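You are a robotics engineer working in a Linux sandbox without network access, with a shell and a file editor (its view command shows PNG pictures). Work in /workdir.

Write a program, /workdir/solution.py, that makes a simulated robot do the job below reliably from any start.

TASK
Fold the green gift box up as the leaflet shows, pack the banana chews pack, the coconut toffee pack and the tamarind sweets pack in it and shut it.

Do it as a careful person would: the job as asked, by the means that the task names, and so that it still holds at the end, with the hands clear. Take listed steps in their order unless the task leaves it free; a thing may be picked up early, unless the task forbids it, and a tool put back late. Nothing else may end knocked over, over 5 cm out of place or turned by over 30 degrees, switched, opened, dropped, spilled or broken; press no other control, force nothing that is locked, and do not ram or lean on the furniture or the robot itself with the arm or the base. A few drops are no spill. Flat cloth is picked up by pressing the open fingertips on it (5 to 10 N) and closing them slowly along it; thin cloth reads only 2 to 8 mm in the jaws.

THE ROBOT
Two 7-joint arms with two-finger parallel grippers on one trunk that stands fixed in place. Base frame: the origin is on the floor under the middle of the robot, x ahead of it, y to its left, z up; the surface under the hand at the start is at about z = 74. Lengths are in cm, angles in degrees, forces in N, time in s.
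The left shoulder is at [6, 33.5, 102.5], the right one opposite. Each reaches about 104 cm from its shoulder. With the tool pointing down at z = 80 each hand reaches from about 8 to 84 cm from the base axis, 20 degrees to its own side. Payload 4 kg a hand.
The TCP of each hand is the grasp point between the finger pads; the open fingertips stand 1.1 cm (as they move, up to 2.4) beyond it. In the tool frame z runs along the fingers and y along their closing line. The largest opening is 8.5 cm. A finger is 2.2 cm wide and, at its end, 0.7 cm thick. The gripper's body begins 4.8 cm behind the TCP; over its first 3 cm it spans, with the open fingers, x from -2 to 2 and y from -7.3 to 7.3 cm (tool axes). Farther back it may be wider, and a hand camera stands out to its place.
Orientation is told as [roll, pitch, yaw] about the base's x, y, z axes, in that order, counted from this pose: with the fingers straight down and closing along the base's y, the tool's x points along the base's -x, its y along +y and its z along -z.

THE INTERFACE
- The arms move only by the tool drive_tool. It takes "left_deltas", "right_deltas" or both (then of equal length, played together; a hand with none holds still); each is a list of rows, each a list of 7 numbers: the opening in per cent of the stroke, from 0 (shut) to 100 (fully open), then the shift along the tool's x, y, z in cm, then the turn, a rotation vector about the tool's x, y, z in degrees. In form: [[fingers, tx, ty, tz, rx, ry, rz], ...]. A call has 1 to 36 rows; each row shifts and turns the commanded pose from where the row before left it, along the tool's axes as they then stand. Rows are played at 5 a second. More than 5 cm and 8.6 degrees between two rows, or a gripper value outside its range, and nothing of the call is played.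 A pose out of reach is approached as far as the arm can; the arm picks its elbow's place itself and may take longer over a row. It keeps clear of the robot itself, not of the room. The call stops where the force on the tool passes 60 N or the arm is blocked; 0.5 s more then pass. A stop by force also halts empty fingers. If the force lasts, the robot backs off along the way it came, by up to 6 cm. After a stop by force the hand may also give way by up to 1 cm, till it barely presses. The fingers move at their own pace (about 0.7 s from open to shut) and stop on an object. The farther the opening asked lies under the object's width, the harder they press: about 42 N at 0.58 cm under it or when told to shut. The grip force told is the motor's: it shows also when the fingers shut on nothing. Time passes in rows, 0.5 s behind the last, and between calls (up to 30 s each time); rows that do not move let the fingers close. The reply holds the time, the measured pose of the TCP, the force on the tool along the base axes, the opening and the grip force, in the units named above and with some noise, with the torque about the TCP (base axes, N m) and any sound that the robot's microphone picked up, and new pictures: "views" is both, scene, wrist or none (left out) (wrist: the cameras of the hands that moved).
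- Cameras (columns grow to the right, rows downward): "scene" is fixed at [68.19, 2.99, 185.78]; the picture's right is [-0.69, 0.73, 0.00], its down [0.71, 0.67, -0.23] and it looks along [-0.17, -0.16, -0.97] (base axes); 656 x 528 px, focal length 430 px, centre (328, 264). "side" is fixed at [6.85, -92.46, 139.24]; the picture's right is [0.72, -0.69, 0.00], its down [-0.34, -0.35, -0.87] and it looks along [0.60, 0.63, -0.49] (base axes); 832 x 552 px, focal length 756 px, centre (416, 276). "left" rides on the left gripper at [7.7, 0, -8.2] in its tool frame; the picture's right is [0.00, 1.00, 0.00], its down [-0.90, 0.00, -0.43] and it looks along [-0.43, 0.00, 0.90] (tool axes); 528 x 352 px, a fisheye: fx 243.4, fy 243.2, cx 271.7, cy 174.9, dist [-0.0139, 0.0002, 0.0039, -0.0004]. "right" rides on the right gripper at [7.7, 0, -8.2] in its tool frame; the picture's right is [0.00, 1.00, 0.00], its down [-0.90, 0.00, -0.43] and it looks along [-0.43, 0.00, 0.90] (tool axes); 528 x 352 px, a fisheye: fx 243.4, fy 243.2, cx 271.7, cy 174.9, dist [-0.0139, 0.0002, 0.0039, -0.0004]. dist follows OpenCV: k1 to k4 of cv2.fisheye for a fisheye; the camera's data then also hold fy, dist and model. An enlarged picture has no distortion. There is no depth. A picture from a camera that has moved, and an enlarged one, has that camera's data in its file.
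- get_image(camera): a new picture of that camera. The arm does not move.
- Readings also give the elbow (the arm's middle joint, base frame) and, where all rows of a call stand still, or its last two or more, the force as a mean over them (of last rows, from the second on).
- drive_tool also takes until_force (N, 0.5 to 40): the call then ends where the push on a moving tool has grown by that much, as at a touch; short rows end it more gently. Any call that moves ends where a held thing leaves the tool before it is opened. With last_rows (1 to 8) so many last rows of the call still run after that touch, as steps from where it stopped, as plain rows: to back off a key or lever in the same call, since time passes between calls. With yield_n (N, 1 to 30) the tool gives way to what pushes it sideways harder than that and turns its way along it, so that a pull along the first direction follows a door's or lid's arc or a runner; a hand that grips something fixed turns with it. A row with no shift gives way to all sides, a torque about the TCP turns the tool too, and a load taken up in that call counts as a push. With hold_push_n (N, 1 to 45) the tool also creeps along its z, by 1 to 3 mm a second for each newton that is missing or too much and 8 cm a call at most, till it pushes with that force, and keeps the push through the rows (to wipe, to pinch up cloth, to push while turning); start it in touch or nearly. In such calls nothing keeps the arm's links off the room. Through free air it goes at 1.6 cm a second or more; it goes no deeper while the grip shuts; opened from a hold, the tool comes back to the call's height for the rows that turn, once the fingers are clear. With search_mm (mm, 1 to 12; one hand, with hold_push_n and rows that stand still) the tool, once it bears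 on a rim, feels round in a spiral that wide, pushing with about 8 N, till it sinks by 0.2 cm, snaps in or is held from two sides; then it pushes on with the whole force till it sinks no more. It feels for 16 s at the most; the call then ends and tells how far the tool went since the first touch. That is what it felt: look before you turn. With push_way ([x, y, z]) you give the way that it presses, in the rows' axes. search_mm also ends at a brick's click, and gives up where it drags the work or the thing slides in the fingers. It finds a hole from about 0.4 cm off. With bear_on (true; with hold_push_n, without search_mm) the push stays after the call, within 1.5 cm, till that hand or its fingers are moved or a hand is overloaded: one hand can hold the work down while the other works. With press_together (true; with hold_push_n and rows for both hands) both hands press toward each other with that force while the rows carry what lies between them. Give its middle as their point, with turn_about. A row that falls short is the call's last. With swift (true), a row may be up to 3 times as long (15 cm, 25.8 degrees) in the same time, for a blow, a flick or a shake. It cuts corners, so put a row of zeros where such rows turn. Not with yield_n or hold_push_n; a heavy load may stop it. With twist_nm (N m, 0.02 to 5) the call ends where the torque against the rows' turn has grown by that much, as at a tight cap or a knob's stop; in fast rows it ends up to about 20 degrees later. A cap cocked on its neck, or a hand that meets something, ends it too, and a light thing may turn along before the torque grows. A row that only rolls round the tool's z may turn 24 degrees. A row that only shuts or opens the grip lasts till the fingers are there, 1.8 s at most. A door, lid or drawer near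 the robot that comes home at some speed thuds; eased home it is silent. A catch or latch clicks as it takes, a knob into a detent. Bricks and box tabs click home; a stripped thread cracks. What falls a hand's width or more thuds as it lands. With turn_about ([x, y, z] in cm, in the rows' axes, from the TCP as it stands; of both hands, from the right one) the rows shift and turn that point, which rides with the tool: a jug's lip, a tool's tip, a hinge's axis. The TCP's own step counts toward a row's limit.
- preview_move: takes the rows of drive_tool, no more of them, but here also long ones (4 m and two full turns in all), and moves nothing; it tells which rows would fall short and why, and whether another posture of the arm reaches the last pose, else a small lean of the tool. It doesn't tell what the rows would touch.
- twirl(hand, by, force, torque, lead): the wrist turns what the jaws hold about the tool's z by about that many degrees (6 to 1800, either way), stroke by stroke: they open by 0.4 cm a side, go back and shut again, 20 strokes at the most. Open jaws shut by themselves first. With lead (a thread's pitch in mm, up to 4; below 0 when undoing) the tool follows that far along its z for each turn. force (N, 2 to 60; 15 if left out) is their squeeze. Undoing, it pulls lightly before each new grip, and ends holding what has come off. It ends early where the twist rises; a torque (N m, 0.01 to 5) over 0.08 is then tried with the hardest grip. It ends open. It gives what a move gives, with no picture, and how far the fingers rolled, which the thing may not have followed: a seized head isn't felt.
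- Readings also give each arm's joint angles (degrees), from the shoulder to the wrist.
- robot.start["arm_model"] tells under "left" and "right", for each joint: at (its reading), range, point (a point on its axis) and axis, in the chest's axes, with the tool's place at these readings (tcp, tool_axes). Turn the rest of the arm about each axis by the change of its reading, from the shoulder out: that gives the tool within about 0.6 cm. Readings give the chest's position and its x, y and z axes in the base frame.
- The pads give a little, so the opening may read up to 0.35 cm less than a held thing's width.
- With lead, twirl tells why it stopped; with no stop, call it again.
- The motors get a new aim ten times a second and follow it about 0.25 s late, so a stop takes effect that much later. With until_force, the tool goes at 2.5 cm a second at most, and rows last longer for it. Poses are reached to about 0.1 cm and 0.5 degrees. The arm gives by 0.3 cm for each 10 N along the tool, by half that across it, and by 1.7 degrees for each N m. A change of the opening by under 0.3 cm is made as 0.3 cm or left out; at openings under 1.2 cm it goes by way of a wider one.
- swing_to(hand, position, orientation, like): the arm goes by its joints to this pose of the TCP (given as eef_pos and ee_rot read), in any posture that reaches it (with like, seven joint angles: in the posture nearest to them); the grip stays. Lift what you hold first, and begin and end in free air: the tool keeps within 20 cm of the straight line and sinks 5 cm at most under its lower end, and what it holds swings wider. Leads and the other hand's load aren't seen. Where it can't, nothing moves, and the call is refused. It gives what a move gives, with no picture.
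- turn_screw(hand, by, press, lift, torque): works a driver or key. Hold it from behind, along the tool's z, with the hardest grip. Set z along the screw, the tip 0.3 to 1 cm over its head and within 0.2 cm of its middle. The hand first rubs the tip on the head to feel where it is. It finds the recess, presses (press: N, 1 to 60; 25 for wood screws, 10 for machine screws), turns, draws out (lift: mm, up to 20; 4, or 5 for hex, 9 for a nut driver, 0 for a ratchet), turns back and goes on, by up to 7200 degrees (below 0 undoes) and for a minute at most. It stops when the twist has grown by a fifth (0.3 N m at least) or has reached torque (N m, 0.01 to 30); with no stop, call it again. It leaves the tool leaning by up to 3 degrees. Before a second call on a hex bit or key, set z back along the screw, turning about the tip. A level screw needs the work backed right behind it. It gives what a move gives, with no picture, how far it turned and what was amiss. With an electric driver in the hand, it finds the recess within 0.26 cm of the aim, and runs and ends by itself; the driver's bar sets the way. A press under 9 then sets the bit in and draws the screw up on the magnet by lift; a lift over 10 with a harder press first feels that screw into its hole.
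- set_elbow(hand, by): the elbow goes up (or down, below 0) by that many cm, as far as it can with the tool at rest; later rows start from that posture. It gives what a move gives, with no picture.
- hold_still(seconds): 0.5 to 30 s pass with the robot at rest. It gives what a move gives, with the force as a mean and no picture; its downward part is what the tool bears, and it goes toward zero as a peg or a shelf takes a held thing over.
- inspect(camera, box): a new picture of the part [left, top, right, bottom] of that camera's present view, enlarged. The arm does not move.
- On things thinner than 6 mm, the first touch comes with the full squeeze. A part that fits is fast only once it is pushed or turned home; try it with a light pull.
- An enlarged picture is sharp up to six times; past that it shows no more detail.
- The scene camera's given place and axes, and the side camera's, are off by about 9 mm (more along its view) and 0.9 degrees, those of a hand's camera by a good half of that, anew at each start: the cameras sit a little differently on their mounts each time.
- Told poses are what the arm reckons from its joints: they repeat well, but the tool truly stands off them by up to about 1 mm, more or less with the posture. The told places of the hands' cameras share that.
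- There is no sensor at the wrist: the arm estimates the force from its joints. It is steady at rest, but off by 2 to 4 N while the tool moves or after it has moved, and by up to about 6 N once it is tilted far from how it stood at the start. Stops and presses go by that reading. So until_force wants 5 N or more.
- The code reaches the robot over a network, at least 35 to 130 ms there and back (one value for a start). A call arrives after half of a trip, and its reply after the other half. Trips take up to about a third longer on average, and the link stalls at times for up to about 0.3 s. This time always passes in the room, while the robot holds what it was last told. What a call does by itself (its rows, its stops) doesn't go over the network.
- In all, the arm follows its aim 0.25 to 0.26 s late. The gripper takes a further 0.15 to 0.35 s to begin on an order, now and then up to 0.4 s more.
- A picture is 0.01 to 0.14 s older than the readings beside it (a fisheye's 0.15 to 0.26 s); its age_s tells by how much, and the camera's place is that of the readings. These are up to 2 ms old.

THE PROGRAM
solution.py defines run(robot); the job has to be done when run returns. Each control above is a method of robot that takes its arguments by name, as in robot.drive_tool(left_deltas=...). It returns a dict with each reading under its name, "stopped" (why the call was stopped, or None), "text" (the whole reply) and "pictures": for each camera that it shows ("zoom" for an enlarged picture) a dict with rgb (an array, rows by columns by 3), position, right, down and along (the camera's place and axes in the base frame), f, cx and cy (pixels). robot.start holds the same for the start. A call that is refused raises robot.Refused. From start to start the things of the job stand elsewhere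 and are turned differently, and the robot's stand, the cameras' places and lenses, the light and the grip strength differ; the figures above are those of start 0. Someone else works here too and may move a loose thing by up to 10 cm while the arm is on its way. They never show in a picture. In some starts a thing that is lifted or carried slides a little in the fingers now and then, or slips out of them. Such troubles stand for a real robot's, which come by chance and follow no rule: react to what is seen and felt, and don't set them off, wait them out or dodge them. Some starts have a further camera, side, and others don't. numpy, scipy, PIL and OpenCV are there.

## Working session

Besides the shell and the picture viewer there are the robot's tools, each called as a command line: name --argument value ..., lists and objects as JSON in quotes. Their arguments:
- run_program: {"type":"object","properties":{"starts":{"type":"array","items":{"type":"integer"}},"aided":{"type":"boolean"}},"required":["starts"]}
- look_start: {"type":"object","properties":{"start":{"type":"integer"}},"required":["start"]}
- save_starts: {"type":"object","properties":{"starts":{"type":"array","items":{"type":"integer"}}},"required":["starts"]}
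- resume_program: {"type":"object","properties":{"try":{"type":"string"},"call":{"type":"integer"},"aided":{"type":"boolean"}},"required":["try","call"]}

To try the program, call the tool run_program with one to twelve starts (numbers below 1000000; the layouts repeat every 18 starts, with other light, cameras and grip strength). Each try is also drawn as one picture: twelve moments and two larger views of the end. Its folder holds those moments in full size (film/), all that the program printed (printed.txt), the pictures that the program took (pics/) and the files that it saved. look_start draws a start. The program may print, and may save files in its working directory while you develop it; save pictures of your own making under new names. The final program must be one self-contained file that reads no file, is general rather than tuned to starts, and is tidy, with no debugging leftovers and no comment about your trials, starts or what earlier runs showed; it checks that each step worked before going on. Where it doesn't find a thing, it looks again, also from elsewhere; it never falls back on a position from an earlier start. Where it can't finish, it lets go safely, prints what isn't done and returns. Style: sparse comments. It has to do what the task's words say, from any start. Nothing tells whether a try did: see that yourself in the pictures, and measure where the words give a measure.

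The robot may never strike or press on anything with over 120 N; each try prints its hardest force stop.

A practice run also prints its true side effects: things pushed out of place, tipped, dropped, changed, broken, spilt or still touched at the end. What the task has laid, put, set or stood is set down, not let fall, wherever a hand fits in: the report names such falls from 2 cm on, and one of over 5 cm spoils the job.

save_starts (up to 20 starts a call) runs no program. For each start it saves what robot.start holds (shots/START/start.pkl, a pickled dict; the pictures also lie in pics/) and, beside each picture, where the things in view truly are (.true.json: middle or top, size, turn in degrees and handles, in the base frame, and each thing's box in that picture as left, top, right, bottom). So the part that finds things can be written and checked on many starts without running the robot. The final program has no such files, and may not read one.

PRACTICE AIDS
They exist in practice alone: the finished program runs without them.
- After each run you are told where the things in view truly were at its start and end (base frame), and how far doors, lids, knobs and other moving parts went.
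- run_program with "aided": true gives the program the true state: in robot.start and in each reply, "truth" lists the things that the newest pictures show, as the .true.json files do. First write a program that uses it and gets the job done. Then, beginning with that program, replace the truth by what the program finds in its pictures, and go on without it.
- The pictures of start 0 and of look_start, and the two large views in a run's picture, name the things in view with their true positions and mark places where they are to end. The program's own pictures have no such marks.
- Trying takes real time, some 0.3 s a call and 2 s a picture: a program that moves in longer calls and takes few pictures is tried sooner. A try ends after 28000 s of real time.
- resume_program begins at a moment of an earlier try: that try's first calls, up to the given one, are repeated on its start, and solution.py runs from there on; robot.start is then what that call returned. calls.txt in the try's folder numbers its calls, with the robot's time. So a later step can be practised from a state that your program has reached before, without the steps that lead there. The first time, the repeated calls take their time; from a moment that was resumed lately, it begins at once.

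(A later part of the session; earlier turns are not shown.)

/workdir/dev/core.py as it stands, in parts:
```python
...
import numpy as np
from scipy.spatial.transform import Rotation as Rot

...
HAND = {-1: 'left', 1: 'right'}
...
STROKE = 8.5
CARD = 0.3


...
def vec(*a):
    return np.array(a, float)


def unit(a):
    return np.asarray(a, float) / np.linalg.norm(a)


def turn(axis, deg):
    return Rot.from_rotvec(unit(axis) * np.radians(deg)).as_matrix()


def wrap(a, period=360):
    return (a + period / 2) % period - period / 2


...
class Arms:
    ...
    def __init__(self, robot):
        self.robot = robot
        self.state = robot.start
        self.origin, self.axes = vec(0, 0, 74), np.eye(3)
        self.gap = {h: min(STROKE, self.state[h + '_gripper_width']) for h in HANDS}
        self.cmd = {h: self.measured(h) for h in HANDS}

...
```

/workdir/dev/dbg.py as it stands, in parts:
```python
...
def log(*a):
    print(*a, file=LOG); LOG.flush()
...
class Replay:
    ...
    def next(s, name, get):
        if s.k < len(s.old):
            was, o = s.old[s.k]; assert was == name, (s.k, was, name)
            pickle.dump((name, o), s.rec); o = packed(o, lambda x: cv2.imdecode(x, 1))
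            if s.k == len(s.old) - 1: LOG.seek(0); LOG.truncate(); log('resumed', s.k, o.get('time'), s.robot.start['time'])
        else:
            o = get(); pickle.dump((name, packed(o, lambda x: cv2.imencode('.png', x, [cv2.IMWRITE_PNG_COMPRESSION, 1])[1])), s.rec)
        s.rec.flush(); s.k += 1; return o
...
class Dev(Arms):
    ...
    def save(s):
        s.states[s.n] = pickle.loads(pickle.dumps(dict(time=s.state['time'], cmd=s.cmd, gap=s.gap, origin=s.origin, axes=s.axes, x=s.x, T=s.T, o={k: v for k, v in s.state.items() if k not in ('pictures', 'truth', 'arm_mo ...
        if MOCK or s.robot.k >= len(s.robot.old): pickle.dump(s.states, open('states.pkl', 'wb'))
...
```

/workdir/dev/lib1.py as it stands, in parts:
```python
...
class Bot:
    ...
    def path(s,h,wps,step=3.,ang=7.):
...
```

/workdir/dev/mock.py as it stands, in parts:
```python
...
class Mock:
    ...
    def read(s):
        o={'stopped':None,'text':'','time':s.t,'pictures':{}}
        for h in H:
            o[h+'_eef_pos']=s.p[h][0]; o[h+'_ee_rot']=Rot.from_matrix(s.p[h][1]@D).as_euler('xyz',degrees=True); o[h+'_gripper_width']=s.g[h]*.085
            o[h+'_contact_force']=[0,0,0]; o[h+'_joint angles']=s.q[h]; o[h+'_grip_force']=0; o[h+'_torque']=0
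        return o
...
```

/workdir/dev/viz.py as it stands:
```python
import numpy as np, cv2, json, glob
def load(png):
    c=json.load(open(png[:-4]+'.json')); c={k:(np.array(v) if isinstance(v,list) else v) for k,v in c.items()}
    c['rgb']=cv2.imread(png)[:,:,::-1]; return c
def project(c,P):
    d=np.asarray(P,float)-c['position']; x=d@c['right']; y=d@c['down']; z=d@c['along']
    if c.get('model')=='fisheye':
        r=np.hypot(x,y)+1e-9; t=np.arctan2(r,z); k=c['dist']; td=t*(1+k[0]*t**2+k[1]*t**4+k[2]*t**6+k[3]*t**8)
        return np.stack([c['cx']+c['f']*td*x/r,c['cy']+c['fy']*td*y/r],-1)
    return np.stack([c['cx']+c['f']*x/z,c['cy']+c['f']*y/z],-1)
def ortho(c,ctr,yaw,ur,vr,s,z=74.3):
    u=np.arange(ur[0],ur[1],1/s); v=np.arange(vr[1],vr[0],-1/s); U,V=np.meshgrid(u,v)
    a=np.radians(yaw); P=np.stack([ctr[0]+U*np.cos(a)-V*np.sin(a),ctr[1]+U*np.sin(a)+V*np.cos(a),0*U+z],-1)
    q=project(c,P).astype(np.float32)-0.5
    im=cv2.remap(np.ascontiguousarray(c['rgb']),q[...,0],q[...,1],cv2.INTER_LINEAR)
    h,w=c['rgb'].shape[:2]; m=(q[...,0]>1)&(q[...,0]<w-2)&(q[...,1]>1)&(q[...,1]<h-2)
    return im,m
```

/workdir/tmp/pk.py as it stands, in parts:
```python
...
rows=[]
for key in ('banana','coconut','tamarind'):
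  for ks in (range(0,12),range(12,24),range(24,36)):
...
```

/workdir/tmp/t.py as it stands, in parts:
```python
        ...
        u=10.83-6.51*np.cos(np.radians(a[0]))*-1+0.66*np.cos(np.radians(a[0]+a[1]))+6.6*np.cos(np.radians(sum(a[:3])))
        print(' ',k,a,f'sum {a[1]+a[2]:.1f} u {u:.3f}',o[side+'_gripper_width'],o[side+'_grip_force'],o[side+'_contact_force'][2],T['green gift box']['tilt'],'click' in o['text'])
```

View /workdir/tmp/m.png

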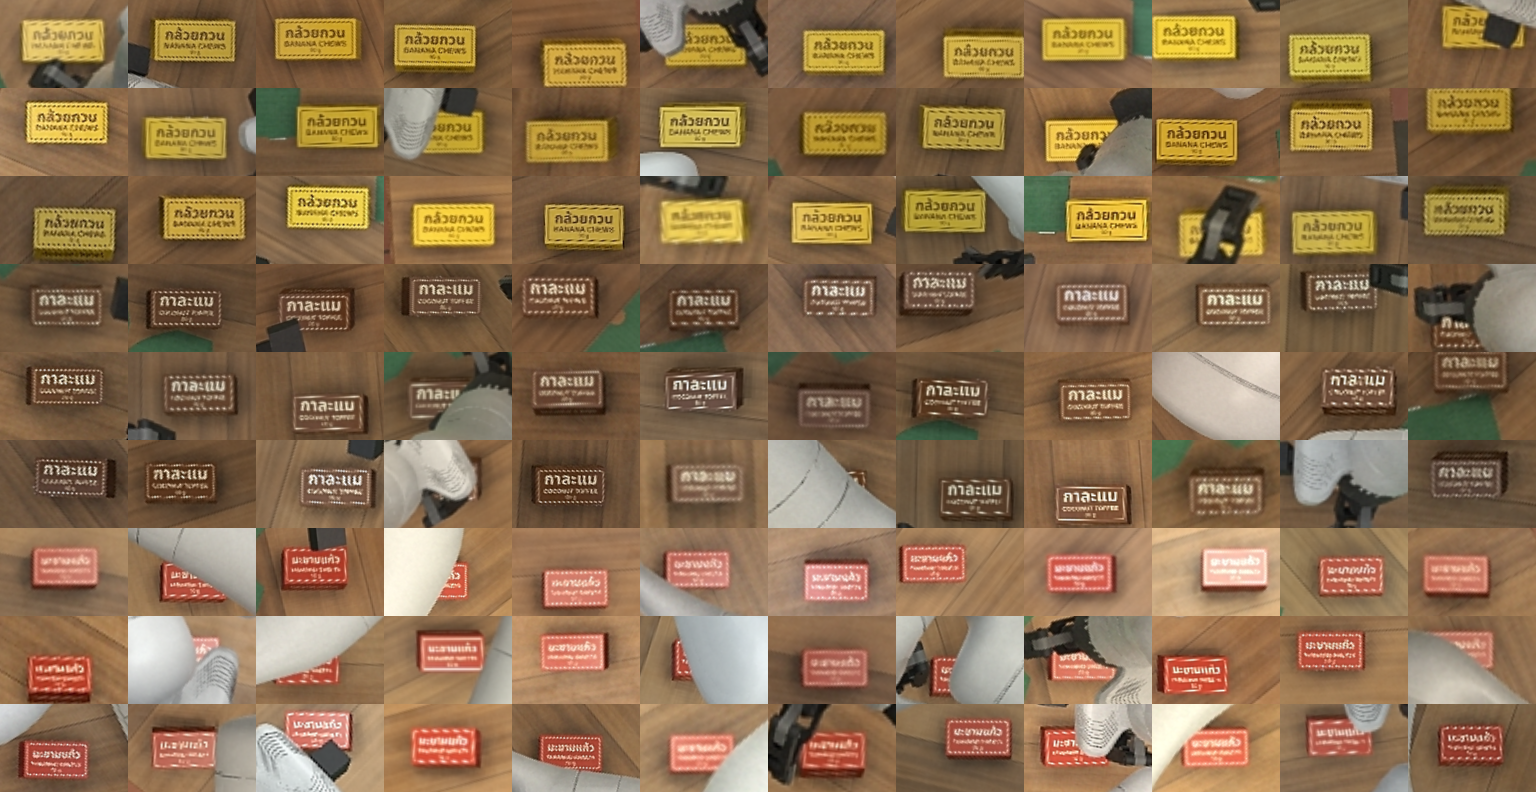

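```bash
cd /workdir; cat >> dev/viz.py <<'E'
def truth(k):
    T={}
    for f in glob.glob(f'/workdir/shots/{k}/pics/*.true.json'):
        j=json.load(open(f)); j=j if isinstance(j,list) else j.get('things',j)
        for t in j: T[t['name']]=t
    return T
E
cat > tmp/col.py <<'E'
import sys; sys.path.insert(0,'dev')
from viz import *
W,H=1200,600; pl=np.zeros((H,W,3),np.uint8)
def put(r,b,col,rad=2): cv2.circle(pl,(int(500+r*500),int(100-b*250)),rad,col,-1)
for k in range(36):
    T=truth(k)
    for cam in ('scene','left','right'):
        c=load(f'shots/{k}/pics/000_{cam}.png'); names=[t['name'] for t in (lambda j:j if isinstance(j,list) else j.get('things',j))(json.load(open(f'shots/{k}/pics/000_{cam}.true.json')))]
        def ch(im):
            m=np.log(im.reshape(-1,3).astype(float)+4); return np.median(m[:,0]-m[:,1]),np.median(m[:,2]-m[:,1])
        for key,col in (('banana',(0,255,255)),('coconut',(255,128,128)),('tamarind',(0,0,255))):
            t=next(t for n,t in T.items() if key in n and n.endswith('pack'))
            im,m=ortho(c,t['centre'],t['yaw'],(-2.5,2.5),(-1,1),8,76.2)
            if t['name'] in names and m.all():
                mm=np.log(im.reshape(-1,3).mean(0)+4); put(mm[0]-mm[1],mm[2]-mm[1],col,3 if cam=='scene' else 2)
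        t=T['green gift box']; im,m=ortho(c,t['centre'],t['yaw'],(-12,12),(-10,12),2)
        if m.sum()>300: put(*ch(im[m]),(0,255,0),3 if cam=='scene' else 2)
        im,m=ortho(c,(0,0),0,(35,90),(-45,45),2); l=np.log(im[m]+4.); ok=(l[:,0]-l[:,1]>0.12)&(l[:,2]-l[:,1]<-0.1)
        if ok.sum()>300: put(*ch(im[m][ok]),(255,255,255),3 if cam=='scene' else 2)
for r in np.arange(-1,1.3,.2): cv2.putText(pl,f'{r:.1f}',(int(490+r*500),590),0,.4,(255,255,255)); cv2.line(pl,(int(500+r*500),0),(int(500+r*500),580),(50,50,50))
for b in np.arange(-1.8,.3,.2): cv2.putText(pl,f'{b:.1f}',(0,int(100-b*250)),0,.4,(255,255,255)); cv2.line(pl,(30,int(100-b*250)),(W,int(100-b*250)),(50,50,50))
ims=[cv2.resize(cv2.imread(f'shots/{k}/pics/000_{h}.png'),(400,267)) for k,h in ((3,'right'),(9,'right'),(12,'left'),(20,'left'),(28,'right'),(33,'left'))]
cv2.imwrite('tmp/m.png',np.vstack([pl,np.hstack(ims[:3]),np.hstack(ims[3:])]))
E
python3 tmp/col.py; cat runs/044_start16/pics/296_zoom.json; python3 -c "
import cv2;print(cv2.imread('runs/044_start16/pics/296_zoom.png').shape)"
```

```text
{"position": [79.42, -27.24, 184.47], "right": [0.5697, 0.8218, 0.0], "down": [0.7749, -0.5372, -0.3331], "along": [-0.2738, 0.1898, -0.9429], "f": 1913.0, "cx": 173.3, "cy": 359.2, "age_s": 0.015}(528, 656, 3)
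```

View /workdir/tmp/m.png

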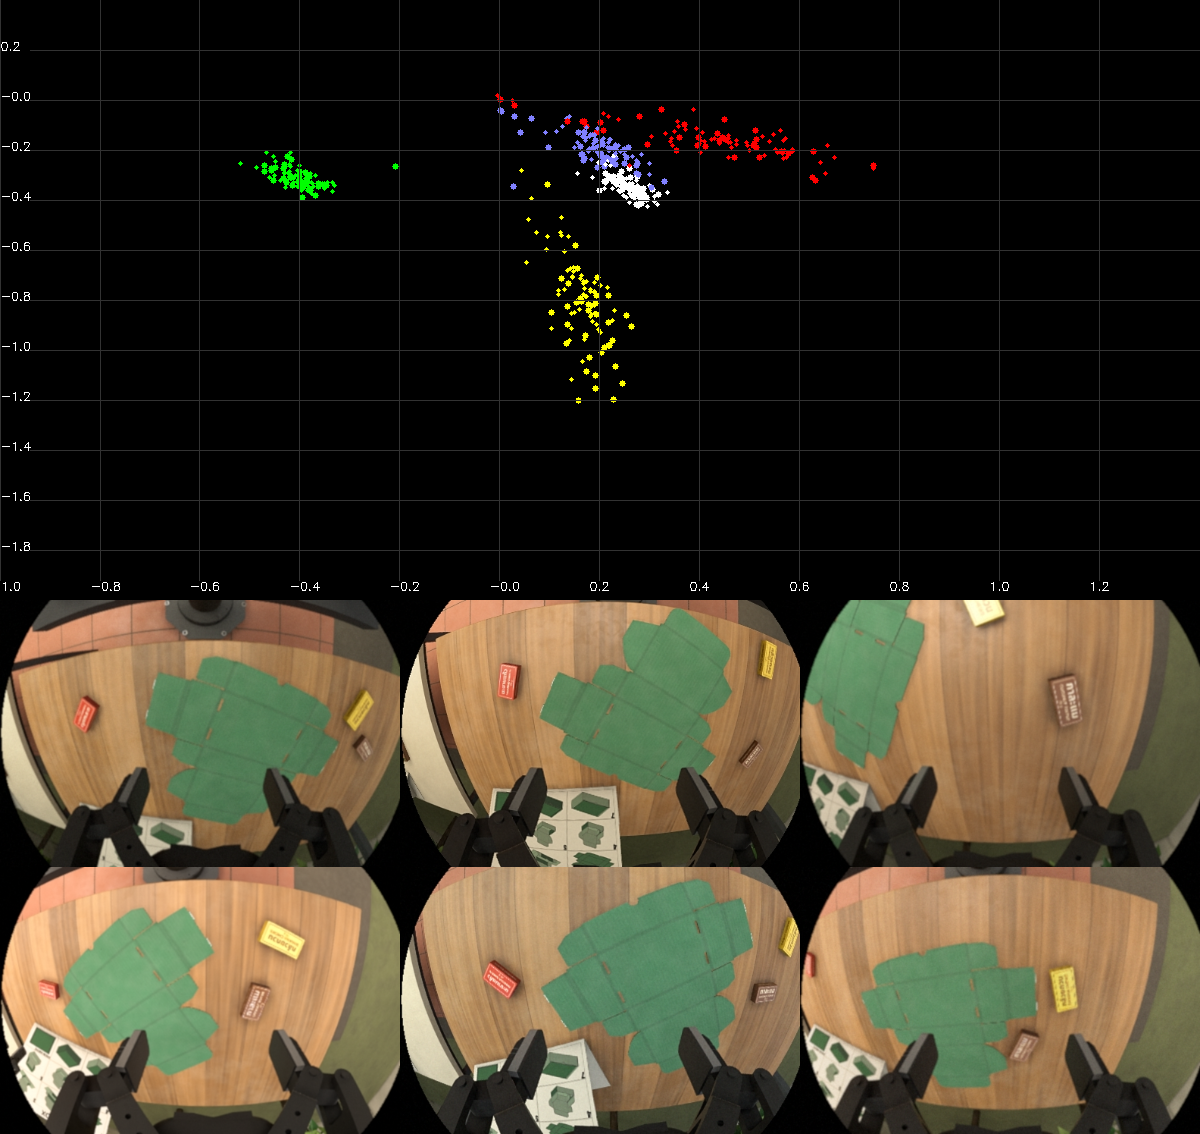

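```bash
cd /workdir; cat > dev/see.py <<'E'


def mirrored(half):
    return half + [(-u, v) for u, v in half[::-1]]


def blank_panels():
    """name: (parent, point on the crease, axis it folds about, outline when flat)"""
    panels = {
        'base': (None, (0, 0), U, mirrored([(10.83, -6.65), (10.83, 6.65)])),
        'front': ('base', (0, -6.65), -U, mirrored([(10.5, -13.15), (10.5, -6.65)])),
        'back': ('base', (0, 6.65), U, mirrored([(10.5, 6.65), (10.5, 13.15)])),
        'lid': ('back', (0, 13.15), U, mirrored([(9.7, 13.15), (9.7, 26.1)])),
        'tuck': ('lid', (0, 26.1), U, mirrored([(9.2, 26.1), (9.2, 30.5), (7.7, 32)])),
    }
    ear = [(10.5, 6.85), (16.7, 6.85), (16.7, 11.55), (14.2, 12.85), (10.5, 12.85)]
    for s in HAND:
        for name, parent, outline in (
                ('front ear', 'front', [(u, -v) for u, v in ear]),
                ('back ear', 'back', ear),
                ('outer', 'base', [(10.83, -6.8), (17.34, -6.8), (17.34, 6.8), (10.83, 6.8)]),
                ('top', ('outer', s), [(17.34, -6.8), (18, -6.8), (18, 6.8), (17.34, 6.8)]),
                ('inner', ('top', s), [(18, -6.35), (24.3, -6.05), (24.3, 6.05), (18, 6.35)]),
                ('wing', 'lid', [(9.7, 13.3), (12, 14.2), (14, 16.6), (15.2, 18.8), (15.2, 23.2), (9.7, 25.4)])):
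            panels[name, s] = parent, (s * outline[0][0], 0), -s * V, [(s * u, v) for u, v in outline]
    return panels


PANELS = blank_panels()


def faces(place, folds):
    """The panels' corners in the base frame, each list filled up to the same length."""
    frames, corners = {None: (turn(W, place[2]), vec(place[0], place[1], TABLE + CARD / 2))}, []
    for name, (parent, crease, axis, outline) in PANELS.items():
        axes, origin = frames[parent]
        crease, fold = vec(*crease, 0), turn(axis, folds.get(name, 0))
        frames[name] = axes, origin = axes @ fold, origin + axes @ (crease - fold @ crease)
        corners.append(origin + np.array(outline + outline[:7 - len(outline)]) @ axes[:, :2].T)
    return np.array(corners)


def outside(rays, eye, corners):
    """How far each ray passes outside the card's silhouette, in cm; below 0 within it."""
    corners = corners - eye
    normal = np.cross(corners[:, 1] - corners[:, 0], corners[:, 2] - corners[:, 1])
    facing = np.sign(np.sum(normal * corners[:, 0], 1))
    corners = corners - unit(normal)[:, None] * facing[:, None, None] * CARD / 2
    middle = corners[:, :4].mean(1)
    sides = unit(np.cross(corners[:, 1:], corners[:, :-1])) * facing[:, None, None]
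    beyond = (rays @ sides.reshape(-1, 3).T).reshape(len(rays), *sides.shape[:2]).max(2)
    spread = np.arccos(np.sum(unit(corners) * unit(middle)[:, None], 2).min(1))
    beyond = np.maximum(beyond, np.arccos(np.clip(rays @ unit(middle).T, -1, 1)) - spread)
    return (beyond * np.linalg.norm(middle, axis=1)).min(1)


def thinned(points, count):
    return points[np.random.default_rng(0).permutation(len(points))[:count]]


class View:
    """A picture, sorted into card and bare table. `mount` corrects its camera: a shift and a turn."""

    def __init__(self, picture, mount):
        self.lens, self.mount = picture, mount
        self.rgb = picture['rgb'].astype(np.float32) + 4
        red, green, blue = cv2.GaussianBlur(self.rgb, (0, 0), 0.7).transpose(2, 0, 1)
        warm, cool = np.log(red / green), np.log(blue / green)
        self.card = (warm < -0.22) & (warm - cool < 0.15) & (green > 25)
        self.wood = (warm > 0.14) & (warm < 0.4) & (warm + cool < 0.08) & (cool > -0.58) & (red > 65)
        self.balance = red - green

    def camera(self, mount=None):
        mount = self.mount if mount is None else mount
        axes = Rot.from_matrix(np.array([self.lens[k] for k in ('right', 'down', 'along')]).T)
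        return self.lens['position'] + axes.apply(mount[:3]), (axes * Rot.from_rotvec(mount[3:], degrees=True)).as_matrix()

    def radius(self, angle):
        if self.lens.get('model') != 'fisheye':
            return np.tan(np.minimum(angle, 1.4))
        return angle * np.polyval([*self.lens['dist'][::-1], 1], angle ** 2)

    def scale(self):
        lens = self.lens
        return vec(lens['f'], lens.get('fy', lens['f'])), vec(lens['cx'], lens['cy']) - 0.5

    def rays(self, pixels):
        """Directions in the camera's own axes."""
        focal, centre = self.scale()
        flat, angles = (pixels - centre) / focal, np.linspace(0, 1.4, 1000)
        angle = np.interp(np.linalg.norm(flat, axis=1), self.radius(angles), angles)
        return np.c_[unit(flat) * np.sin(angle)[:, None], np.cos(angle)]

    def pixels(self, points):
        (eye, axes), (focal, centre) = self.camera(), self.scale()
        local = unit((points - eye) @ axes)
        return centre + focal * unit(local[..., :2]) * self.radius(np.arccos(local[..., 2:]))

    def sample(self, image, points):
        at = self.pixels(points).astype(np.float32)
        return cv2.remap(image.astype(np.float32), at[..., 0], at[..., 1], cv2.INTER_LINEAR)

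    def outline(self):
        """Pixels, to a fraction, where card borders on bare table."""
        found = []
        for flip in (1, -1):
            balance, card, wood = (a.T if flip < 0 else a for a in (self.balance, self.card, self.wood))
            row, col = np.nonzero((balance[:, 2:-3] > 0) != (balance[:, 3:-2] > 0))
            clean = card[row, col] & wood[row, col + 5] | wood[row, col] & card[row, col + 5]
            row, col = row[clean], col[clean] + 2
            found.append(np.c_[col + balance[row, col] / (balance[row, col] - balance[row, col + 1]), row][:, ::flip])
        return np.vstack(found)

    def evidence(self, corners, margin):
        """Rays through the outline, the card and the table near the box as it is expected."""
        eye, axes = self.camera()
        groups = []
        for pixels, count in ((self.outline(), 400), (np.argwhere(self.card)[:, ::-1], 150), (np.argwhere(self.wood)[:, ::-1], 300)):
            rays = self.rays(thinned(pixels, 6 * count))
            groups.append(rays[outside(rays @ axes.T, eye, corners) < margin][:count] if len(rays) else rays)
        return groups

    def misfit(self, evidence, corners, mount=None):
        eye, axes = self.camera(mount)
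        off = outside(np.vstack(evidence) @ axes.T, eye, corners)
        edge, card, wood = np.split(off, np.cumsum([len(group) for group in evidence[:2]]))
        return np.r_[edge, np.maximum(card, 0), np.minimum(wood, 0)]


def fit(views, place, folds, loose=(), calibrate=False, margin=4):
    """Adjusts the box's place, the `loose` folds and, if asked, the cameras' mounts to the views."""
    evidence = [view.evidence(faces(place, folds), margin) for view in views]
    mounts = list({id(view.mount): view.mount for view in views}.values()) if calibrate else []

    def unpack(x):
        trial = {id(mount): values for mount, values in zip(mounts, x[3 + len(loose):].reshape(-1, 6))}
        return x[:3], {**folds, **dict(zip(loose, x[3:]))}, trial

    def misfit(x, scale):
        place, folds, trial = unpack(x)
        corners = faces(place, folds)
        off = np.concatenate([v.misfit(e, corners, trial.get(id(v.mount))) for v, e in zip(views, evidence)])
        return np.r_[np.sign(off) * scale * np.sqrt(np.log1p((off / scale) ** 2)), (x - start) * stiffness]

    x = np.concatenate([place, [folds.get(name, 0) for name in loose], *mounts])
    start = np.r_[x[:3 + len(loose)], np.zeros(6 * len(mounts))]
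    stiffness = np.r_[0.05, 0.05, 0.02, np.full(len(loose), 0.01), np.full(6 * len(mounts), 0.4)]
    for scale in (1.0, 0.15):
        x = least_squares(misfit, x, args=(scale,), x_scale='jac', xtol=1e-5, ftol=1e-4, max_nfev=25).x
    place, folds, trial = unpack(x)
    for mount in mounts:
        mount[:] = trial[id(mount)]
    corners = faces(place, folds)
    off = np.concatenate([v.misfit(e, corners)[:len(e[0])] for v, e in zip(views, evidence)])
    return place, folds, np.sum(np.abs(off) < 0.35) / max(len(off), 150)


def chart(x, y, z):
    return np.stack(np.broadcast_arrays(x[:, None], y[None], z), -1)


GRID = chart(np.arange(10., 111), np.arange(-70., 71), TABLE)


def footprint(place, points):
    """How far points of the table lie outside the flat blank."""
    eye = vec(*place[:2], TABLE + 1000)
    return outside(unit(points.reshape(-1, 3) - eye), eye, faces(place, {})).reshape(points.shape[:-1])


def find_blank(views):
    """The flat blank's place, to a centimetre or two, and the share of it that was seen as card."""
    green = np.clip(sum(view.sample(view.card, GRID) - view.sample(view.wood, GRID) for view in views), -1, 1)
    span, found = np.arange(-36., 37), []
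    for yaw in range(-180, 180, 5):
        off = footprint((0, 0, yaw), chart(span, span, TABLE))
        pattern = (np.select([off < 0.01, off < 4], [1, -1]) / np.sum(off < 4)).astype(np.float32)
        score = cv2.filter2D(green, -1, pattern, borderType=cv2.BORDER_CONSTANT)
        found.append((score.max(), *GRID.reshape(-1, 3)[score.argmax(), :2], yaw))
    score, *place = max(found)
    return vec(*place), score
E
python3 - <<'E'
s=open('/workdir/dev/core.py').read()
s=s.replace("from scipy.spatial.transform","from scipy.optimize import least_squares\nfrom scipy.spatial.transform")
s=s.replace("CARD = 0.3\n","TABLE = 74.0\nCARD = 0.3\n").replace("vec(0, 0, 74)","vec(0, 0, TABLE)")
s=s.replace("return np.asarray(a, float) / np.linalg.norm(a)","return a / (np.linalg.norm(a, axis=-1, keepdims=True) + 1e-12)")
open('/workdir/dev/core.py','w').write(s)
E
cat > dev/env.py <<'E'
import sys,time,pickle; sys.path.insert(0,'/workdir/dev')
from viz import *
for f in ('core','see'): exec(compile(open(f'/workdir/dev/{f}.py').read(),f,'exec'))
np.set_printoptions(precision=2,suppress=True,linewidth=200)
E
cat > tmp/t1.py <<'E'
exec(open('/workdir/dev/env.py').read())
pts=[]
for k in range(36):
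    t=truth(k)['green gift box']; t0=time.time()
    vs=[View(load(f'shots/{k}/pics/000_{c}.png'),np.zeros(6)) for c in ('scene','left','right')]
    p,sc=find_blank(vs); t1=time.time(); q,_,good=fit(vs,p,{},calibrate=True)
    e=lambda p:np.r_[p[:2]-t['centre'][:2],wrap(p[2]-t['yaw'])]
    print(k,e(p),f'{sc:.2f}',e(q),f'{good:.2f} {t1-t0:.1f} {time.time()-t1:.1f}s')
    for v in vs[1:]:
        eye,ax=v.camera(); r=v.rays(v.outline())@ax.T
        if len(r): P=eye+r*((TABLE+CARD-eye[2])/r[:,2:]); P=P[np.linalg.norm(P-eye,axis=1)<50]; pts.append((P-[*q[:2],0])@turn(W,q[2]))
P=np.vstack(pts); np.save('tmp/pts.npy',P); S=30
im=np.zeros((int(48*S),int(27*S),3),np.uint8); px=lambda u,v:(int(abs(u)*S),int((33.5-v)*S))
for u in range(27): cv2.line(im,px(u,33),px(u,-14),(50,50,50)); cv2.putText(im,str(u),px(u,33),0,.35,(255,255,255))
for v in range(-14,34): cv2.line(im,px(0,v),px(27,v),(50,50,50)); cv2.putText(im,str(v),px(0,v),0,.35,(255,255,255))
for u,v,_ in P:
    x,y=px(u,v)
    if 0<=x<im.shape[1] and 0<=y<im.shape[0]: im[y,x]=np.minimum(255,im[y,x].astype(int)+[0,110,110])
for n,p in PANELS.items(): cv2.polylines(im,[np.array([px(*q) for q in p[3]])],True,(255,80,80))
cv2.imwrite('tmp/m.png',im)
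E
python3 tmp/t1.py
```

```text
0 [-0.1 -0.3  2. ] 0.93 [ 0.   -0.3   0.62] 0.99 1.0 1.3s
1 [-0.2  1.  -2. ] 0.92 [-0.09  0.08 -0.32] 0.98 1.0 1.4s
2 [ 0.9  0.1 -2. ] 0.92 [ 0.26 -0.09  0.1 ] 0.96 0.9 1.8s
3 [-0.9  0.5 -1. ] 0.93 [-0.05 -0.33 -0.42] 0.98 0.9 1.6s
4 [ 0.3  0.5 -1. ] 0.91 [-0.24  0.11 -0.33] 0.98 0.9 1.2s
5 [ 0.5  0.6 -1. ] 0.89 [0.32 0.09 0.06] 0.98 1.0 1.8s
6 [ 0.1  0.1 -2. ] 0.89 [ 0.06 -0.07  0.07] 0.98 0.8 1.3s
7 [-0.3 -0.1  1. ] 0.91 [0.06 0.13 0.18] 0.98 0.8 1.6s
8 [ 1.  -0.2  2. ] 0.91 [-0.27 -0.11  0.22] 0.99 0.9 1.5s
9 [-1.1  0.  -3. ] 0.89 [-0.01  0.07 -0.6 ] 0.99 0.9 1.4s
10 [-0.3 -0.3 -1. ] 0.91 [-0.44  0.14  0.66] 0.99 0.9 1.0s
11 [ 0.3 -0.6  1. ] 0.86 [-0.17 -0.18 -0.13] 0.99 1.0 1.3s
12 [-0.5  0.4  0. ] 0.86 [-0.53 -0.01 -0.55] 0.98 0.8 1.2s
13 [-0.4 -0.3  2. ] 0.91 [-0.56 -0.28 -0.04] 0.99 0.8 1.1s
14 [-0.8 -1.   1. ] 0.91 [-0.47 -0.32  0.4 ] 0.98 0.9 1.1s
15 [ 0.2  0.1 -2. ] 0.93 [ 0.02 -0.08 -0.45] 0.98 0.8 1.3s
16 [ 0.1  1.  -1. ] 0.92 [0.07 0.31 0.36] 0.98 1.0 1.7s
17 [ 0.2 -0.1  1. ] 0.92 [ 0.11 -0.15  0.36] 0.99 0.8 1.1s
18 [-0.1  0.7  2. ] 0.93 [-0.05  0.03  0.44] 0.98 0.7 1.4s
19 [-0.2  0.  -2. ] 0.90 [-0.74  0.01 -0.4 ] 0.98 0.9 1.3s
20 [-0.1  0.  -2. ] 0.92 [ 0.05 -0.27  0.19] 0.97 0.7 1.1s
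21 [-0.9 -0.5 -1. ] 0.89 [-0.05 -0.17 -0.21] 0.98 0.8 1.4s
22 [ 1.3 -0.5 -1. ] 0.89 [-0.53 -0.08 -0.55] 0.98 0.9 1.4s
23 [-0.5 -0.4 -1. ] 0.88 [-0.13 -0.27 -0.12] 0.98 0.8 1.2s
24 [ 0.1 -0.9  3. ] 0.88 [-0.73 -0.32 -0.12] 0.98 0.8 1.2s
25 [-0.3  0.9  1. ] 0.92 [0.05 0.28 0.27] 0.99 0.8 1.2s
26 [ 0.  -0.2  2. ] 0.88 [-0.16 -0.1   0.14] 0.99 0.8 1.4s
27 [0.9 0.  2. ] 0.90 [ 0.54  0.28 -0.38] 0.99 0.8 1.3s
28 [-0.3  0.7 -1. ] 0.94 [-0.05  0.27  0.23] 0.99 0.7 1.4s
29 [0.3 0.4 1. ] 0.90 [ 0.3  -0.29  0.18] 0.99 0.8 1.3s
30 [ 0.5 -0.6  0. ] 0.86 [-0.2  -0.03 -0.53] 0.99 0.8 1.6s
31 [-0.4 -1.3  2. ] 0.91 [-0.04 -0.14 -0.02] 0.98 0.8 1.4s
32 [-0.8  0.   1. ] 0.92 [-0.33  0.05  0.82] 0.98 0.8 1.2s
33 [ 0.2  1.  -2. ] 0.89 [-0.28 -0.26 -0.17] 0.98 0.7 1.2s
34 [ 0.1  1.  -1. ] 0.91 [-0.3   0.46  0.03] 0.98 0.7 1.3s
35 [ 1.2 -0.1  1. ] 0.91 [ 0.19 -0.06  0.24] 0.99 0.7 1.2s
```

View /workdir/tmp/m.png

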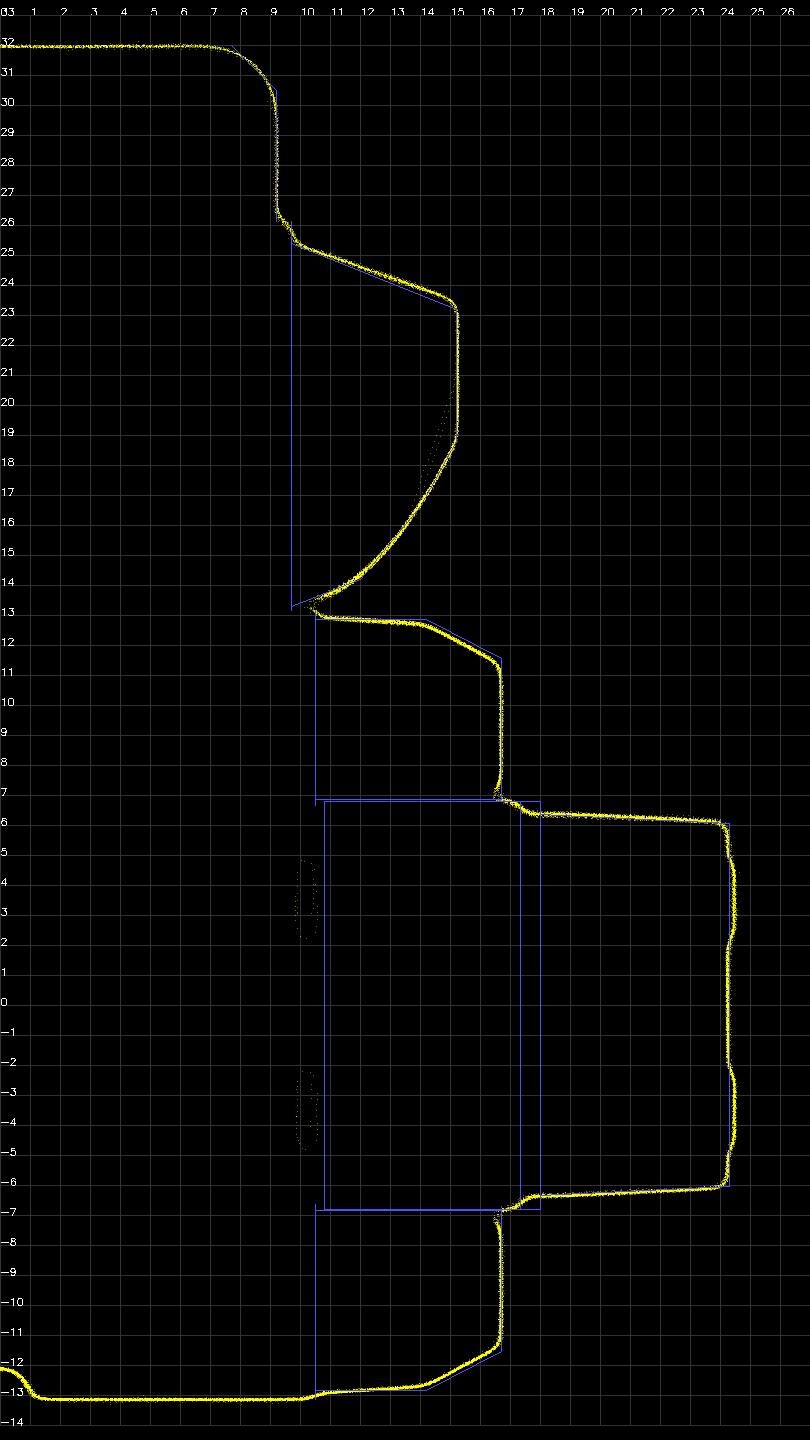

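```bash
cd /workdir; python3 - <<'E'
s=open('dev/see.py').read()
s=s.replace("(16.7, 11.55), (14.2, 12.85), (10.5, 12.85)]","(16.7, 11.35), (14.2, 12.7), (10.5, 12.95)]").replace("(15.2, 23.2)","(15.2, 23.4)")
s=s.replace("[(17.34, -6.8), (18, -6.8), (18, 6.8), (17.34, 6.8)]","[(17.34, -6.5), (18, -6.4), (18, 6.4), (17.34, 6.5)]").replace("(24.3, -6.05), (24.3, 6.05)","(24.4, -6.1), (24.4, 6.1)")
open('dev/see.py','w').write(s)
E
cat > tmp/t2.py <<'E'
exec(open('/workdir/dev/env.py').read())
rows=[]
for key in ('banana','coconut','tamarind'):
    c=[]
    for k in range(36):
        t=next(t for n,t in truth(k).items() if key in n and n.endswith('pack'))
        for h in ('left','right'):
            p=load(f'shots/{k}/pics/000_{h}.png'); d=np.array(t['centre'])-p['position']; q=project(p,t['centre'])
            if 100<q[0]<430 and 40<q[1]<200: c.append((np.linalg.norm(d),k,h,t))
    c.sort(key=lambda a:a[0]); r=[]
    for d,k,h,t in c[:3]:
        im,m=ortho(load(f'shots/{k}/pics/000_{h}.png'),t['centre'],t['yaw'],(-6.5,6.5),(-4,4),35,76.2); im=np.ascontiguousarray(im[:,:,::-1]); print(key,d,t.get('size'))
        for u in range(-6,7):
            for v in range(-3,4): cv2.circle(im,(int((u+6.5)*35),int((4-v)*35)),1,(255,0,0),-1)
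        r.append(im)
    rows.append(np.hstack(r))
cv2.imwrite('tmp/m.png',np.vstack(rows))
E
python3 tmp/t2.py
```

```text
banana 30.903944732024108 [10.0, 5.0, 2.2]
banana 31.318753168030177 [10.0, 5.0, 2.2]
banana 31.60159173206312 [10.0, 5.0, 2.2]
coconut 31.300872192320778 [9.0, 4.8, 2.2]
coconut 32.94587986380088 [9.0, 4.8, 2.2]
coconut 33.324654536844044 [9.0, 4.8, 2.2]
tamarind 31.962260558352256 [8.0, 4.6, 2.2]
tamarind 35.33208315398344 [8.0, 4.6, 2.2]
tamarind 37.7060764333814 [8.0, 4.6, 2.2]
```

View /workdir/tmp/m.png

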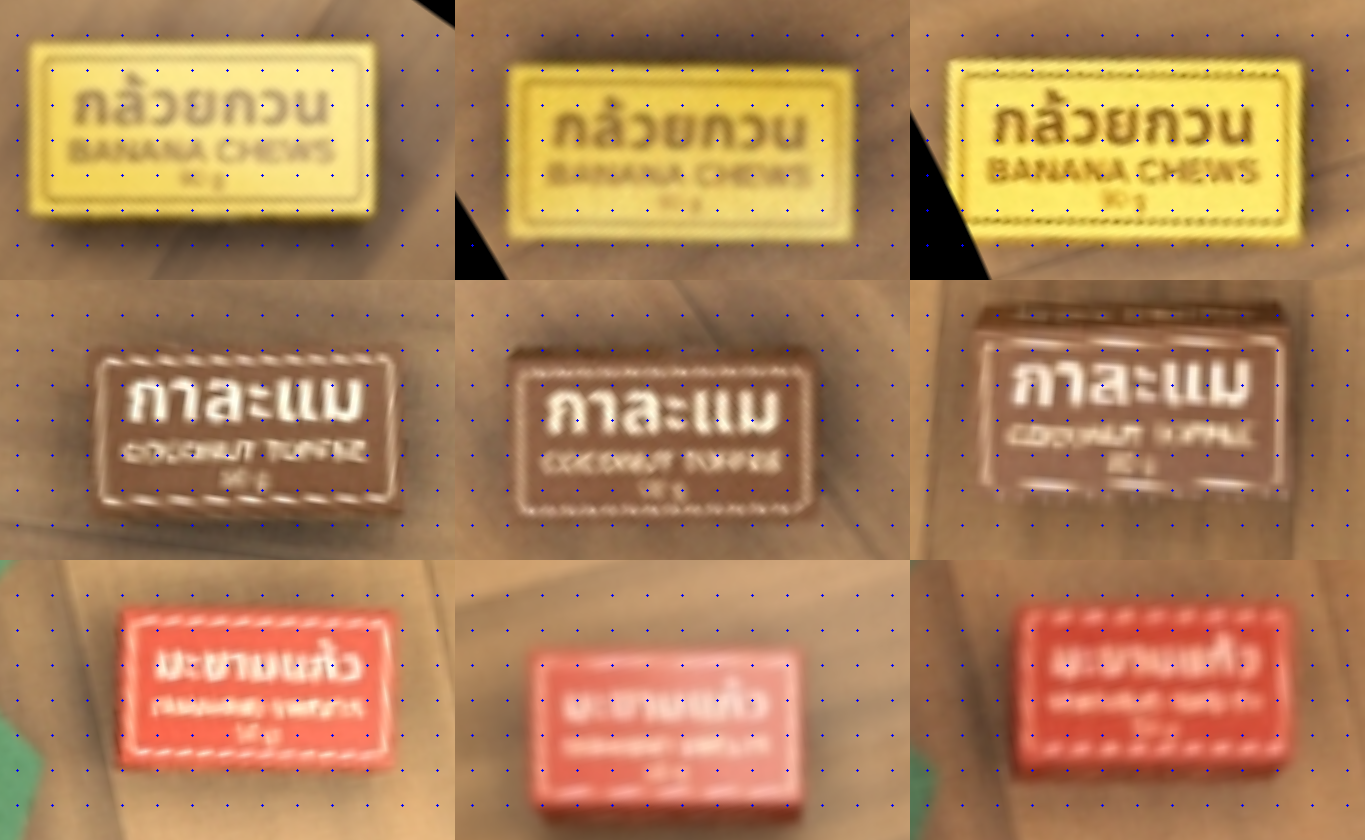

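```bash
cd /workdir; cat >> dev/see.py <<'E'


PACKS = {'banana': (10, 5), 'tamarind': (8, 4.6), 'coconut': (9, 4.8)}
PACK_HEIGHT = 2.2


def label(name, yaw, pitch):
    """A sketch of a pack's top, a border line and rows of text, and the area it covers."""
    length, width = PACKS[name]
    span = np.arange(-int(5.6 / pitch), int(5.6 / pitch) + 1) * pitch
    u, v, _ = np.moveaxis(chart(span, span, 0) @ turn(W, yaw), -1, 0)
    rim = np.minimum(length / 2 - np.abs(u), width / 2 - np.abs(v))
    ink = 0.6 * np.exp(-((rim - 0.38) / max(0.22, pitch)) ** 2)
    for middle, height, share, weight in ((0.15, 0.12, 0.37, 1), (-0.11, 0.07, 0.38, 0.7), (-0.26, 0.05, 0.08, 0.5)):
        ink += weight * np.exp(-((v / width - middle) / height) ** 4 - (u / length / share) ** 16)
    area = (rim > 0.1) / np.sum(rim > 0.1)
    ink = (ink - np.sum(ink * area)) * (-1 if name == 'banana' else 1)
    return ink * area / np.sqrt(np.sum(ink ** 2 * area)), area


def match_label(view, name, around, reach, pitch, yaws, floor, taken):
    spans = [middle + np.arange(-half - 5.6, half + 5.6, pitch) for middle, half in zip(around, reach)]
    points = chart(*spans, TABLE + floor + PACK_HEIGHT)
    rgb = cv2.GaussianBlur(view.sample(view.rgb, points), (0, 0), 0.16 / pitch) + 1
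    red, green, blue = np.log(cv2.GaussianBlur(rgb, (0, 0), 1 / pitch)).transpose(2, 0, 1)
    warm, cool = red - green, blue - green
    allowed = {'banana': (cool < -0.42) & (warm > 0),
               'tamarind': (warm > 0.15) & (warm + cool > 0.09),
               'coconut': (warm > 0.1) & (cool > -0.42) & (np.abs(warm + cool) < 0.14)}[name]
    allowed &= np.all(np.abs(points[..., :2] - around[:2]) < reach, -1)
    for other in taken:
        allowed &= np.linalg.norm(points[..., :2] - other[:2], axis=-1) > 4
    light, found = np.log(rgb[..., 1]), []
    light -= light.mean()
    for yaw in yaws:
        ink, area = label(name, yaw, pitch)
        variance = cv2.filter2D(light ** 2, -1, area) - cv2.filter2D(light, -1, area) ** 2
        score = cv2.filter2D(light, -1, ink) / np.sqrt(np.maximum(variance, 0) + 0.03 ** 2) * allowed
        found.append((score.max(), *points.reshape(-1, 3)[score.argmax(), :2], yaw))
    score, *place = max(found)
    return score, vec(*place)


def find_pack(views, name, around=(58, 0), reach=(40, 64), floor=0.0, taken=()):
    """A pack's place (x, y, yaw) by its printed top, and how well that matched, from 0 to 1."""
    found = []
    for view in views:
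        _, place = match_label(view, name, around, reach, 0.3, range(0, 360, 10), floor, taken)
        found.append(match_label(view, name, place, (0.7, 0.7), 0.08, place[2] + np.arange(-8, 9), floor, taken))
    return max(found, key=lambda match: match[0])[::-1]
E
cat > tmp/t3.py <<'E'
exec(open('/workdir/dev/env.py').read())
for k in range(int(sys.argv[1]),int(sys.argv[2])):
    t0=time.time(); T=truth(k)
    vs=[View(load(f'shots/{k}/pics/000_{c}.png'),np.zeros(6)) for c in ('scene','left','right')]
    p,sc=find_blank(vs); fit(vs,p,{},calibrate=True); s=f'{k:2}'
    for key in PACKS:
        t=next(t for n,t in T.items() if key in n and n.endswith('pack')); s+=' |'
        for v in vs:
            p,sc=find_pack([v],key); e=np.hypot(*(p[:2]-t['centre'][:2]))
            s+=f' {sc*100:2.0f}'+(f'({e:.1f},{wrap(p[2]-t["yaw"],180):2.0f})' if e<3 else ' XXXXXXX')
    print(s,f'{time.time()-t0:.0f}s',flush=True)
E
export OMP_NUM_THREADS=1; python3 tmp/t3.py 0 18 > tmp/o1 & python3 tmp/t3.py 18 36 > tmp/o2; wait; cat tmp/o1 tmp/o2
```

```text
 0 | 51(0.2, 0) 44(2.4, 0) 74(0.3, 0) | 70(0.1, 0) 63(0.1, 1) 84(0.2, 0) | 77(0.3, 0) 76(0.3, 0) 78(0.3, 0) 14s
 1 | 75(0.1,-1) 74(0.3,-1) 44 XXXXXXX | 45 XXXXXXX 62(0.3, 0) 84(0.3, 0) | 72(1.5,-1) 76(0.0, 0) 74(0.2, 0) 13s
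 2 | 77(0.2, 0) 77(0.2, 0) 46 XXXXXXX | 79(0.3, 1) 81(0.2, 1) 83(0.4, 1) | 74(0.3, 0) 80(0.4, 0) 57(0.1, 0) 13s
 3 | 78(0.2,-1) 72(0.3, 0) 69(0.2,-1) | 37 XXXXXXX 33 XXXXXXX 82(0.3, 0) | 71(1.3,-1) 69(1.2,-1) 66(0.2,-1) 15s
 4 | 73(0.3, 0) 40 XXXXXXX 59(0.2, 0) | 64(1.3, 0) 37(0.9,-44) 76(0.2, 0) | 80(0.2,-1) 78(0.2,-1) 65(0.3,-2) 16s
 5 | 36(2.4, 0) 78(0.3, 0) 68(0.2,-1) | 63(1.5, 0) 71(0.3, 0) 81(0.6, 0) | 78(0.4, 0) 73(0.4,-1) 60(0.3,-1) 14s
 6 | 75(0.4, 0) 72(0.5,-1) 70(0.6,-1) | 52(1.5, 0) 56(0.2, 1) 87(0.2, 0) | 76(0.4,-1) 75(0.5,-1) 79(0.4,-1) 14s
 7 | 71(0.1, 0) 43 XXXXXXX 57(0.1,-1) | 86(0.0, 0)  0 XXXXXXX 49(1.9, 1) | 78(0.1,-1) 77(0.1,-1) 56(1.6,-2) 14s
 8 | 74(0.3, 0) 67(0.3, 0) 65(0.4, 0) | 87(0.3, 1) 37(1.9,-10) 62(1.7, 1) | 73(1.2, 0) 66(1.2, 0) 55 XXXXXXX 16s
 9 | 75(0.2, 0) 50 XXXXXXX 53 XXXXXXX | 47(1.8,-1) 35(1.9,-36) 72(0.0, 0) | 80(0.2, 0) 75(0.2, 0) 72(0.2, 0) 15s
10 | 76(0.7, 0) 56(0.5,-1) 54 XXXXXXX | 67(1.0, 1) 35(2.8,78) 84(0.3, 0) | 59(2.2, 0) 66(2.2, 0) 59(2.2, 0) 14s
11 | 33 XXXXXXX 78(0.3, 0) 54 XXXXXXX | 78(0.3, 0) 37 XXXXXXX 39 XXXXXXX | 46 XXXXXXX 73(0.3, 0) 78(0.3, 0) 15s
12 | 76(0.4,-1) 49 XXXXXXX 73(0.4, 0) | 83(0.5, 0) 19 XXXXXXX 81(0.5, 0) | 71(1.4,-1) 69(1.5,-1) 60(1.5,-2) 12s
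13 | 68(0.5, 0) 72(0.5, 0) 70(0.5, 0) | 45 XXXXXXX 45(0.5, 0) 70(0.4, 0) | 78(0.5, 0) 58(1.2, 0) 66(0.5,-1) 13s
14 | 72(0.5,-1) 45(0.5,-1) 75(0.5,-1) | 40 XXXXXXX 38(1.4,-1) 85(0.5, 0) | 68(1.2,-1) 44 XXXXXXX 80(0.3,-1) 14s
15 | 49(0.2,-1) 75(0.2, 0) 52 XXXXXXX | 61(1.3, 0)  0 XXXXXXX 80(0.3, 0) | 57(2.2, 1) 78(0.3,-1) 46 XXXXXXX 14s
16 | 73(0.7, 0) 77(0.6, 0) 71(0.6, 0) | 75(0.4, 1) 69(0.3, 1) 53(1.6, 0) | 69(2.1,-1) 69(2.0, 0) 55(2.1,-1) 13s
17 | 73(0.4, 0) 68(0.4, 0) 36 XXXXXXX | 40 XXXXXXX 76(0.1, 1) 85(0.1, 1) | 68(1.9, 0) 72(0.4, 0) 68(0.3, 0) 16s
18 | 73(0.2, 0) 72(0.2, 0) 72(0.2, 0) | 69(1.2, 0) 67(0.3, 0) 80(0.3, 0) | 79(0.1,-1) 70(0.1,-1) 65(0.2,-1) 15s
19 | 73(0.5,-1) 74(0.5,-1) 73(0.6,-1) | 39 XXXXXXX 64(0.3, 1) 85(0.9, 0) | 72(0.8, 0) 77(0.8, 0) 75(0.8, 0) 13s
20 | 33(2.6, 0) 72(0.2, 0) 53 XXXXXXX | 43(0.8,-4) 70(0.5, 0) 66(1.5, 0) | 71(1.8, 0) 73(0.2, 0) 43 XXXXXXX 13s
21 | 79(0.0, 0) 43(2.7, 3) 75(0.1,-1) | 72(1.2, 0)  0 XXXXXXX 87(0.1, 1) | 49 XXXXXXX 70(1.4,-1) 75(0.1, 0) 15s
22 | 74(0.3, 0) 48 XXXXXXX 72(0.3, 0) | 87(0.5, 0) 35(2.1,-1) 82(0.5, 0) | 69(1.2,-2) 75(0.5,-1) 70(0.4,-1) 17s
23 | 74(0.2, 0) 76(0.3, 0) 69(0.1,-1) | 53(2.0,-1) 18 XXXXXXX 78(0.4, 0) | 81(0.2,-1) 76(0.3,-1) 57(1.5,-2) 17s
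24 | 74(1.1,-1) 72(1.0,-1) 61(1.3,-1) | 74(1.1, 0) 57(1.2, 0) 81(1.2, 0) | 79(0.8,-1) 75(0.6,-2) 73(0.8,-1) 14s
25 | 72(0.2, 0) 38 XXXXXXX 39 XXXXXXX | 66(0.2, 1)  0 XXXXXXX 33 XXXXXXX | 72(1.8,-1) 65(1.6,-1) 56(1.8,-1) 17s
26 | 76(0.1, 0) 34 XXXXXXX 70(0.1, 0) | 55 XXXXXXX  0 XXXXXXX 65(1.5, 1) | 54 XXXXXXX 67(1.5,-1) 43 XXXXXXX 14s
27 | 76(0.5, 1) 47 XXXXXXX 53 XXXXXXX | 71(1.0, 0) 40(2.1, 3) 59(1.1, 1) | 50 XXXXXXX 74(0.5, 0) 43 XXXXXXX 15s
28 | 77(0.3, 0) 76(0.3,-1) 51 XXXXXXX | 73(1.1, 0) 48(0.3, 0) 85(0.3, 0) | 70(1.6,-1) 60(1.6,-1) 60(1.6,-1) 14s
29 | 75(0.4, 1) 79(0.4, 0) 46 XXXXXXX | 66(1.5, 1) 37 XXXXXXX 38 XXXXXXX | 78(0.3, 0) 60(1.4, 0) 80(0.4, 0) 14s
30 | 72(0.2, 0) 47 XXXXXXX 71(0.2,-1) | 65(1.3, 0) 37 XXXXXXX 83(0.3, 0) | 45 XXXXXXX 68(1.5,-1) 61(0.0,-1) 13s
31 | 73(0.4,-1) 69(0.3,-1) 71(0.3,-1) | 71(1.3, 0) 35 XXXXXXX 59(1.6, 0) | 69(1.6, 0) 69(1.6, 0) 60(1.6,-1) 16s
32 | 75(0.5, 0) 60(0.5, 1) 63(0.6, 1) | 43(0.2,-2) 72(0.3, 1) 66(1.4, 1) | 72(1.0, 0) 44 XXXXXXX 68(0.5,-1) 14s
33 | 51 XXXXXXX 74(0.4, 0) 55 XXXXXXX | 77(0.5, 2) 35 XXXXXXX 73(0.5, 0) | 76(0.4,-1) 68(0.3,-1) 68(0.5, 0) 15s
34 | 72(0.5, 0) 78(0.5, 0) 76(0.4, 0) | 62(0.6, 0) 40(2.7, 0) 75(0.5, 1) | 47 XXXXXXX 62(2.1, 0) 76(0.6, 0) 16s
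35 | 75(0.2, 0) 35 XXXXXXX 52(0.1, 0) | 84(0.2, 1)  7 XXXXXXX 83(0.1, 1) | 82(0.3, 0) 71(1.7, 0) 55(0.1, 0) 15s
```

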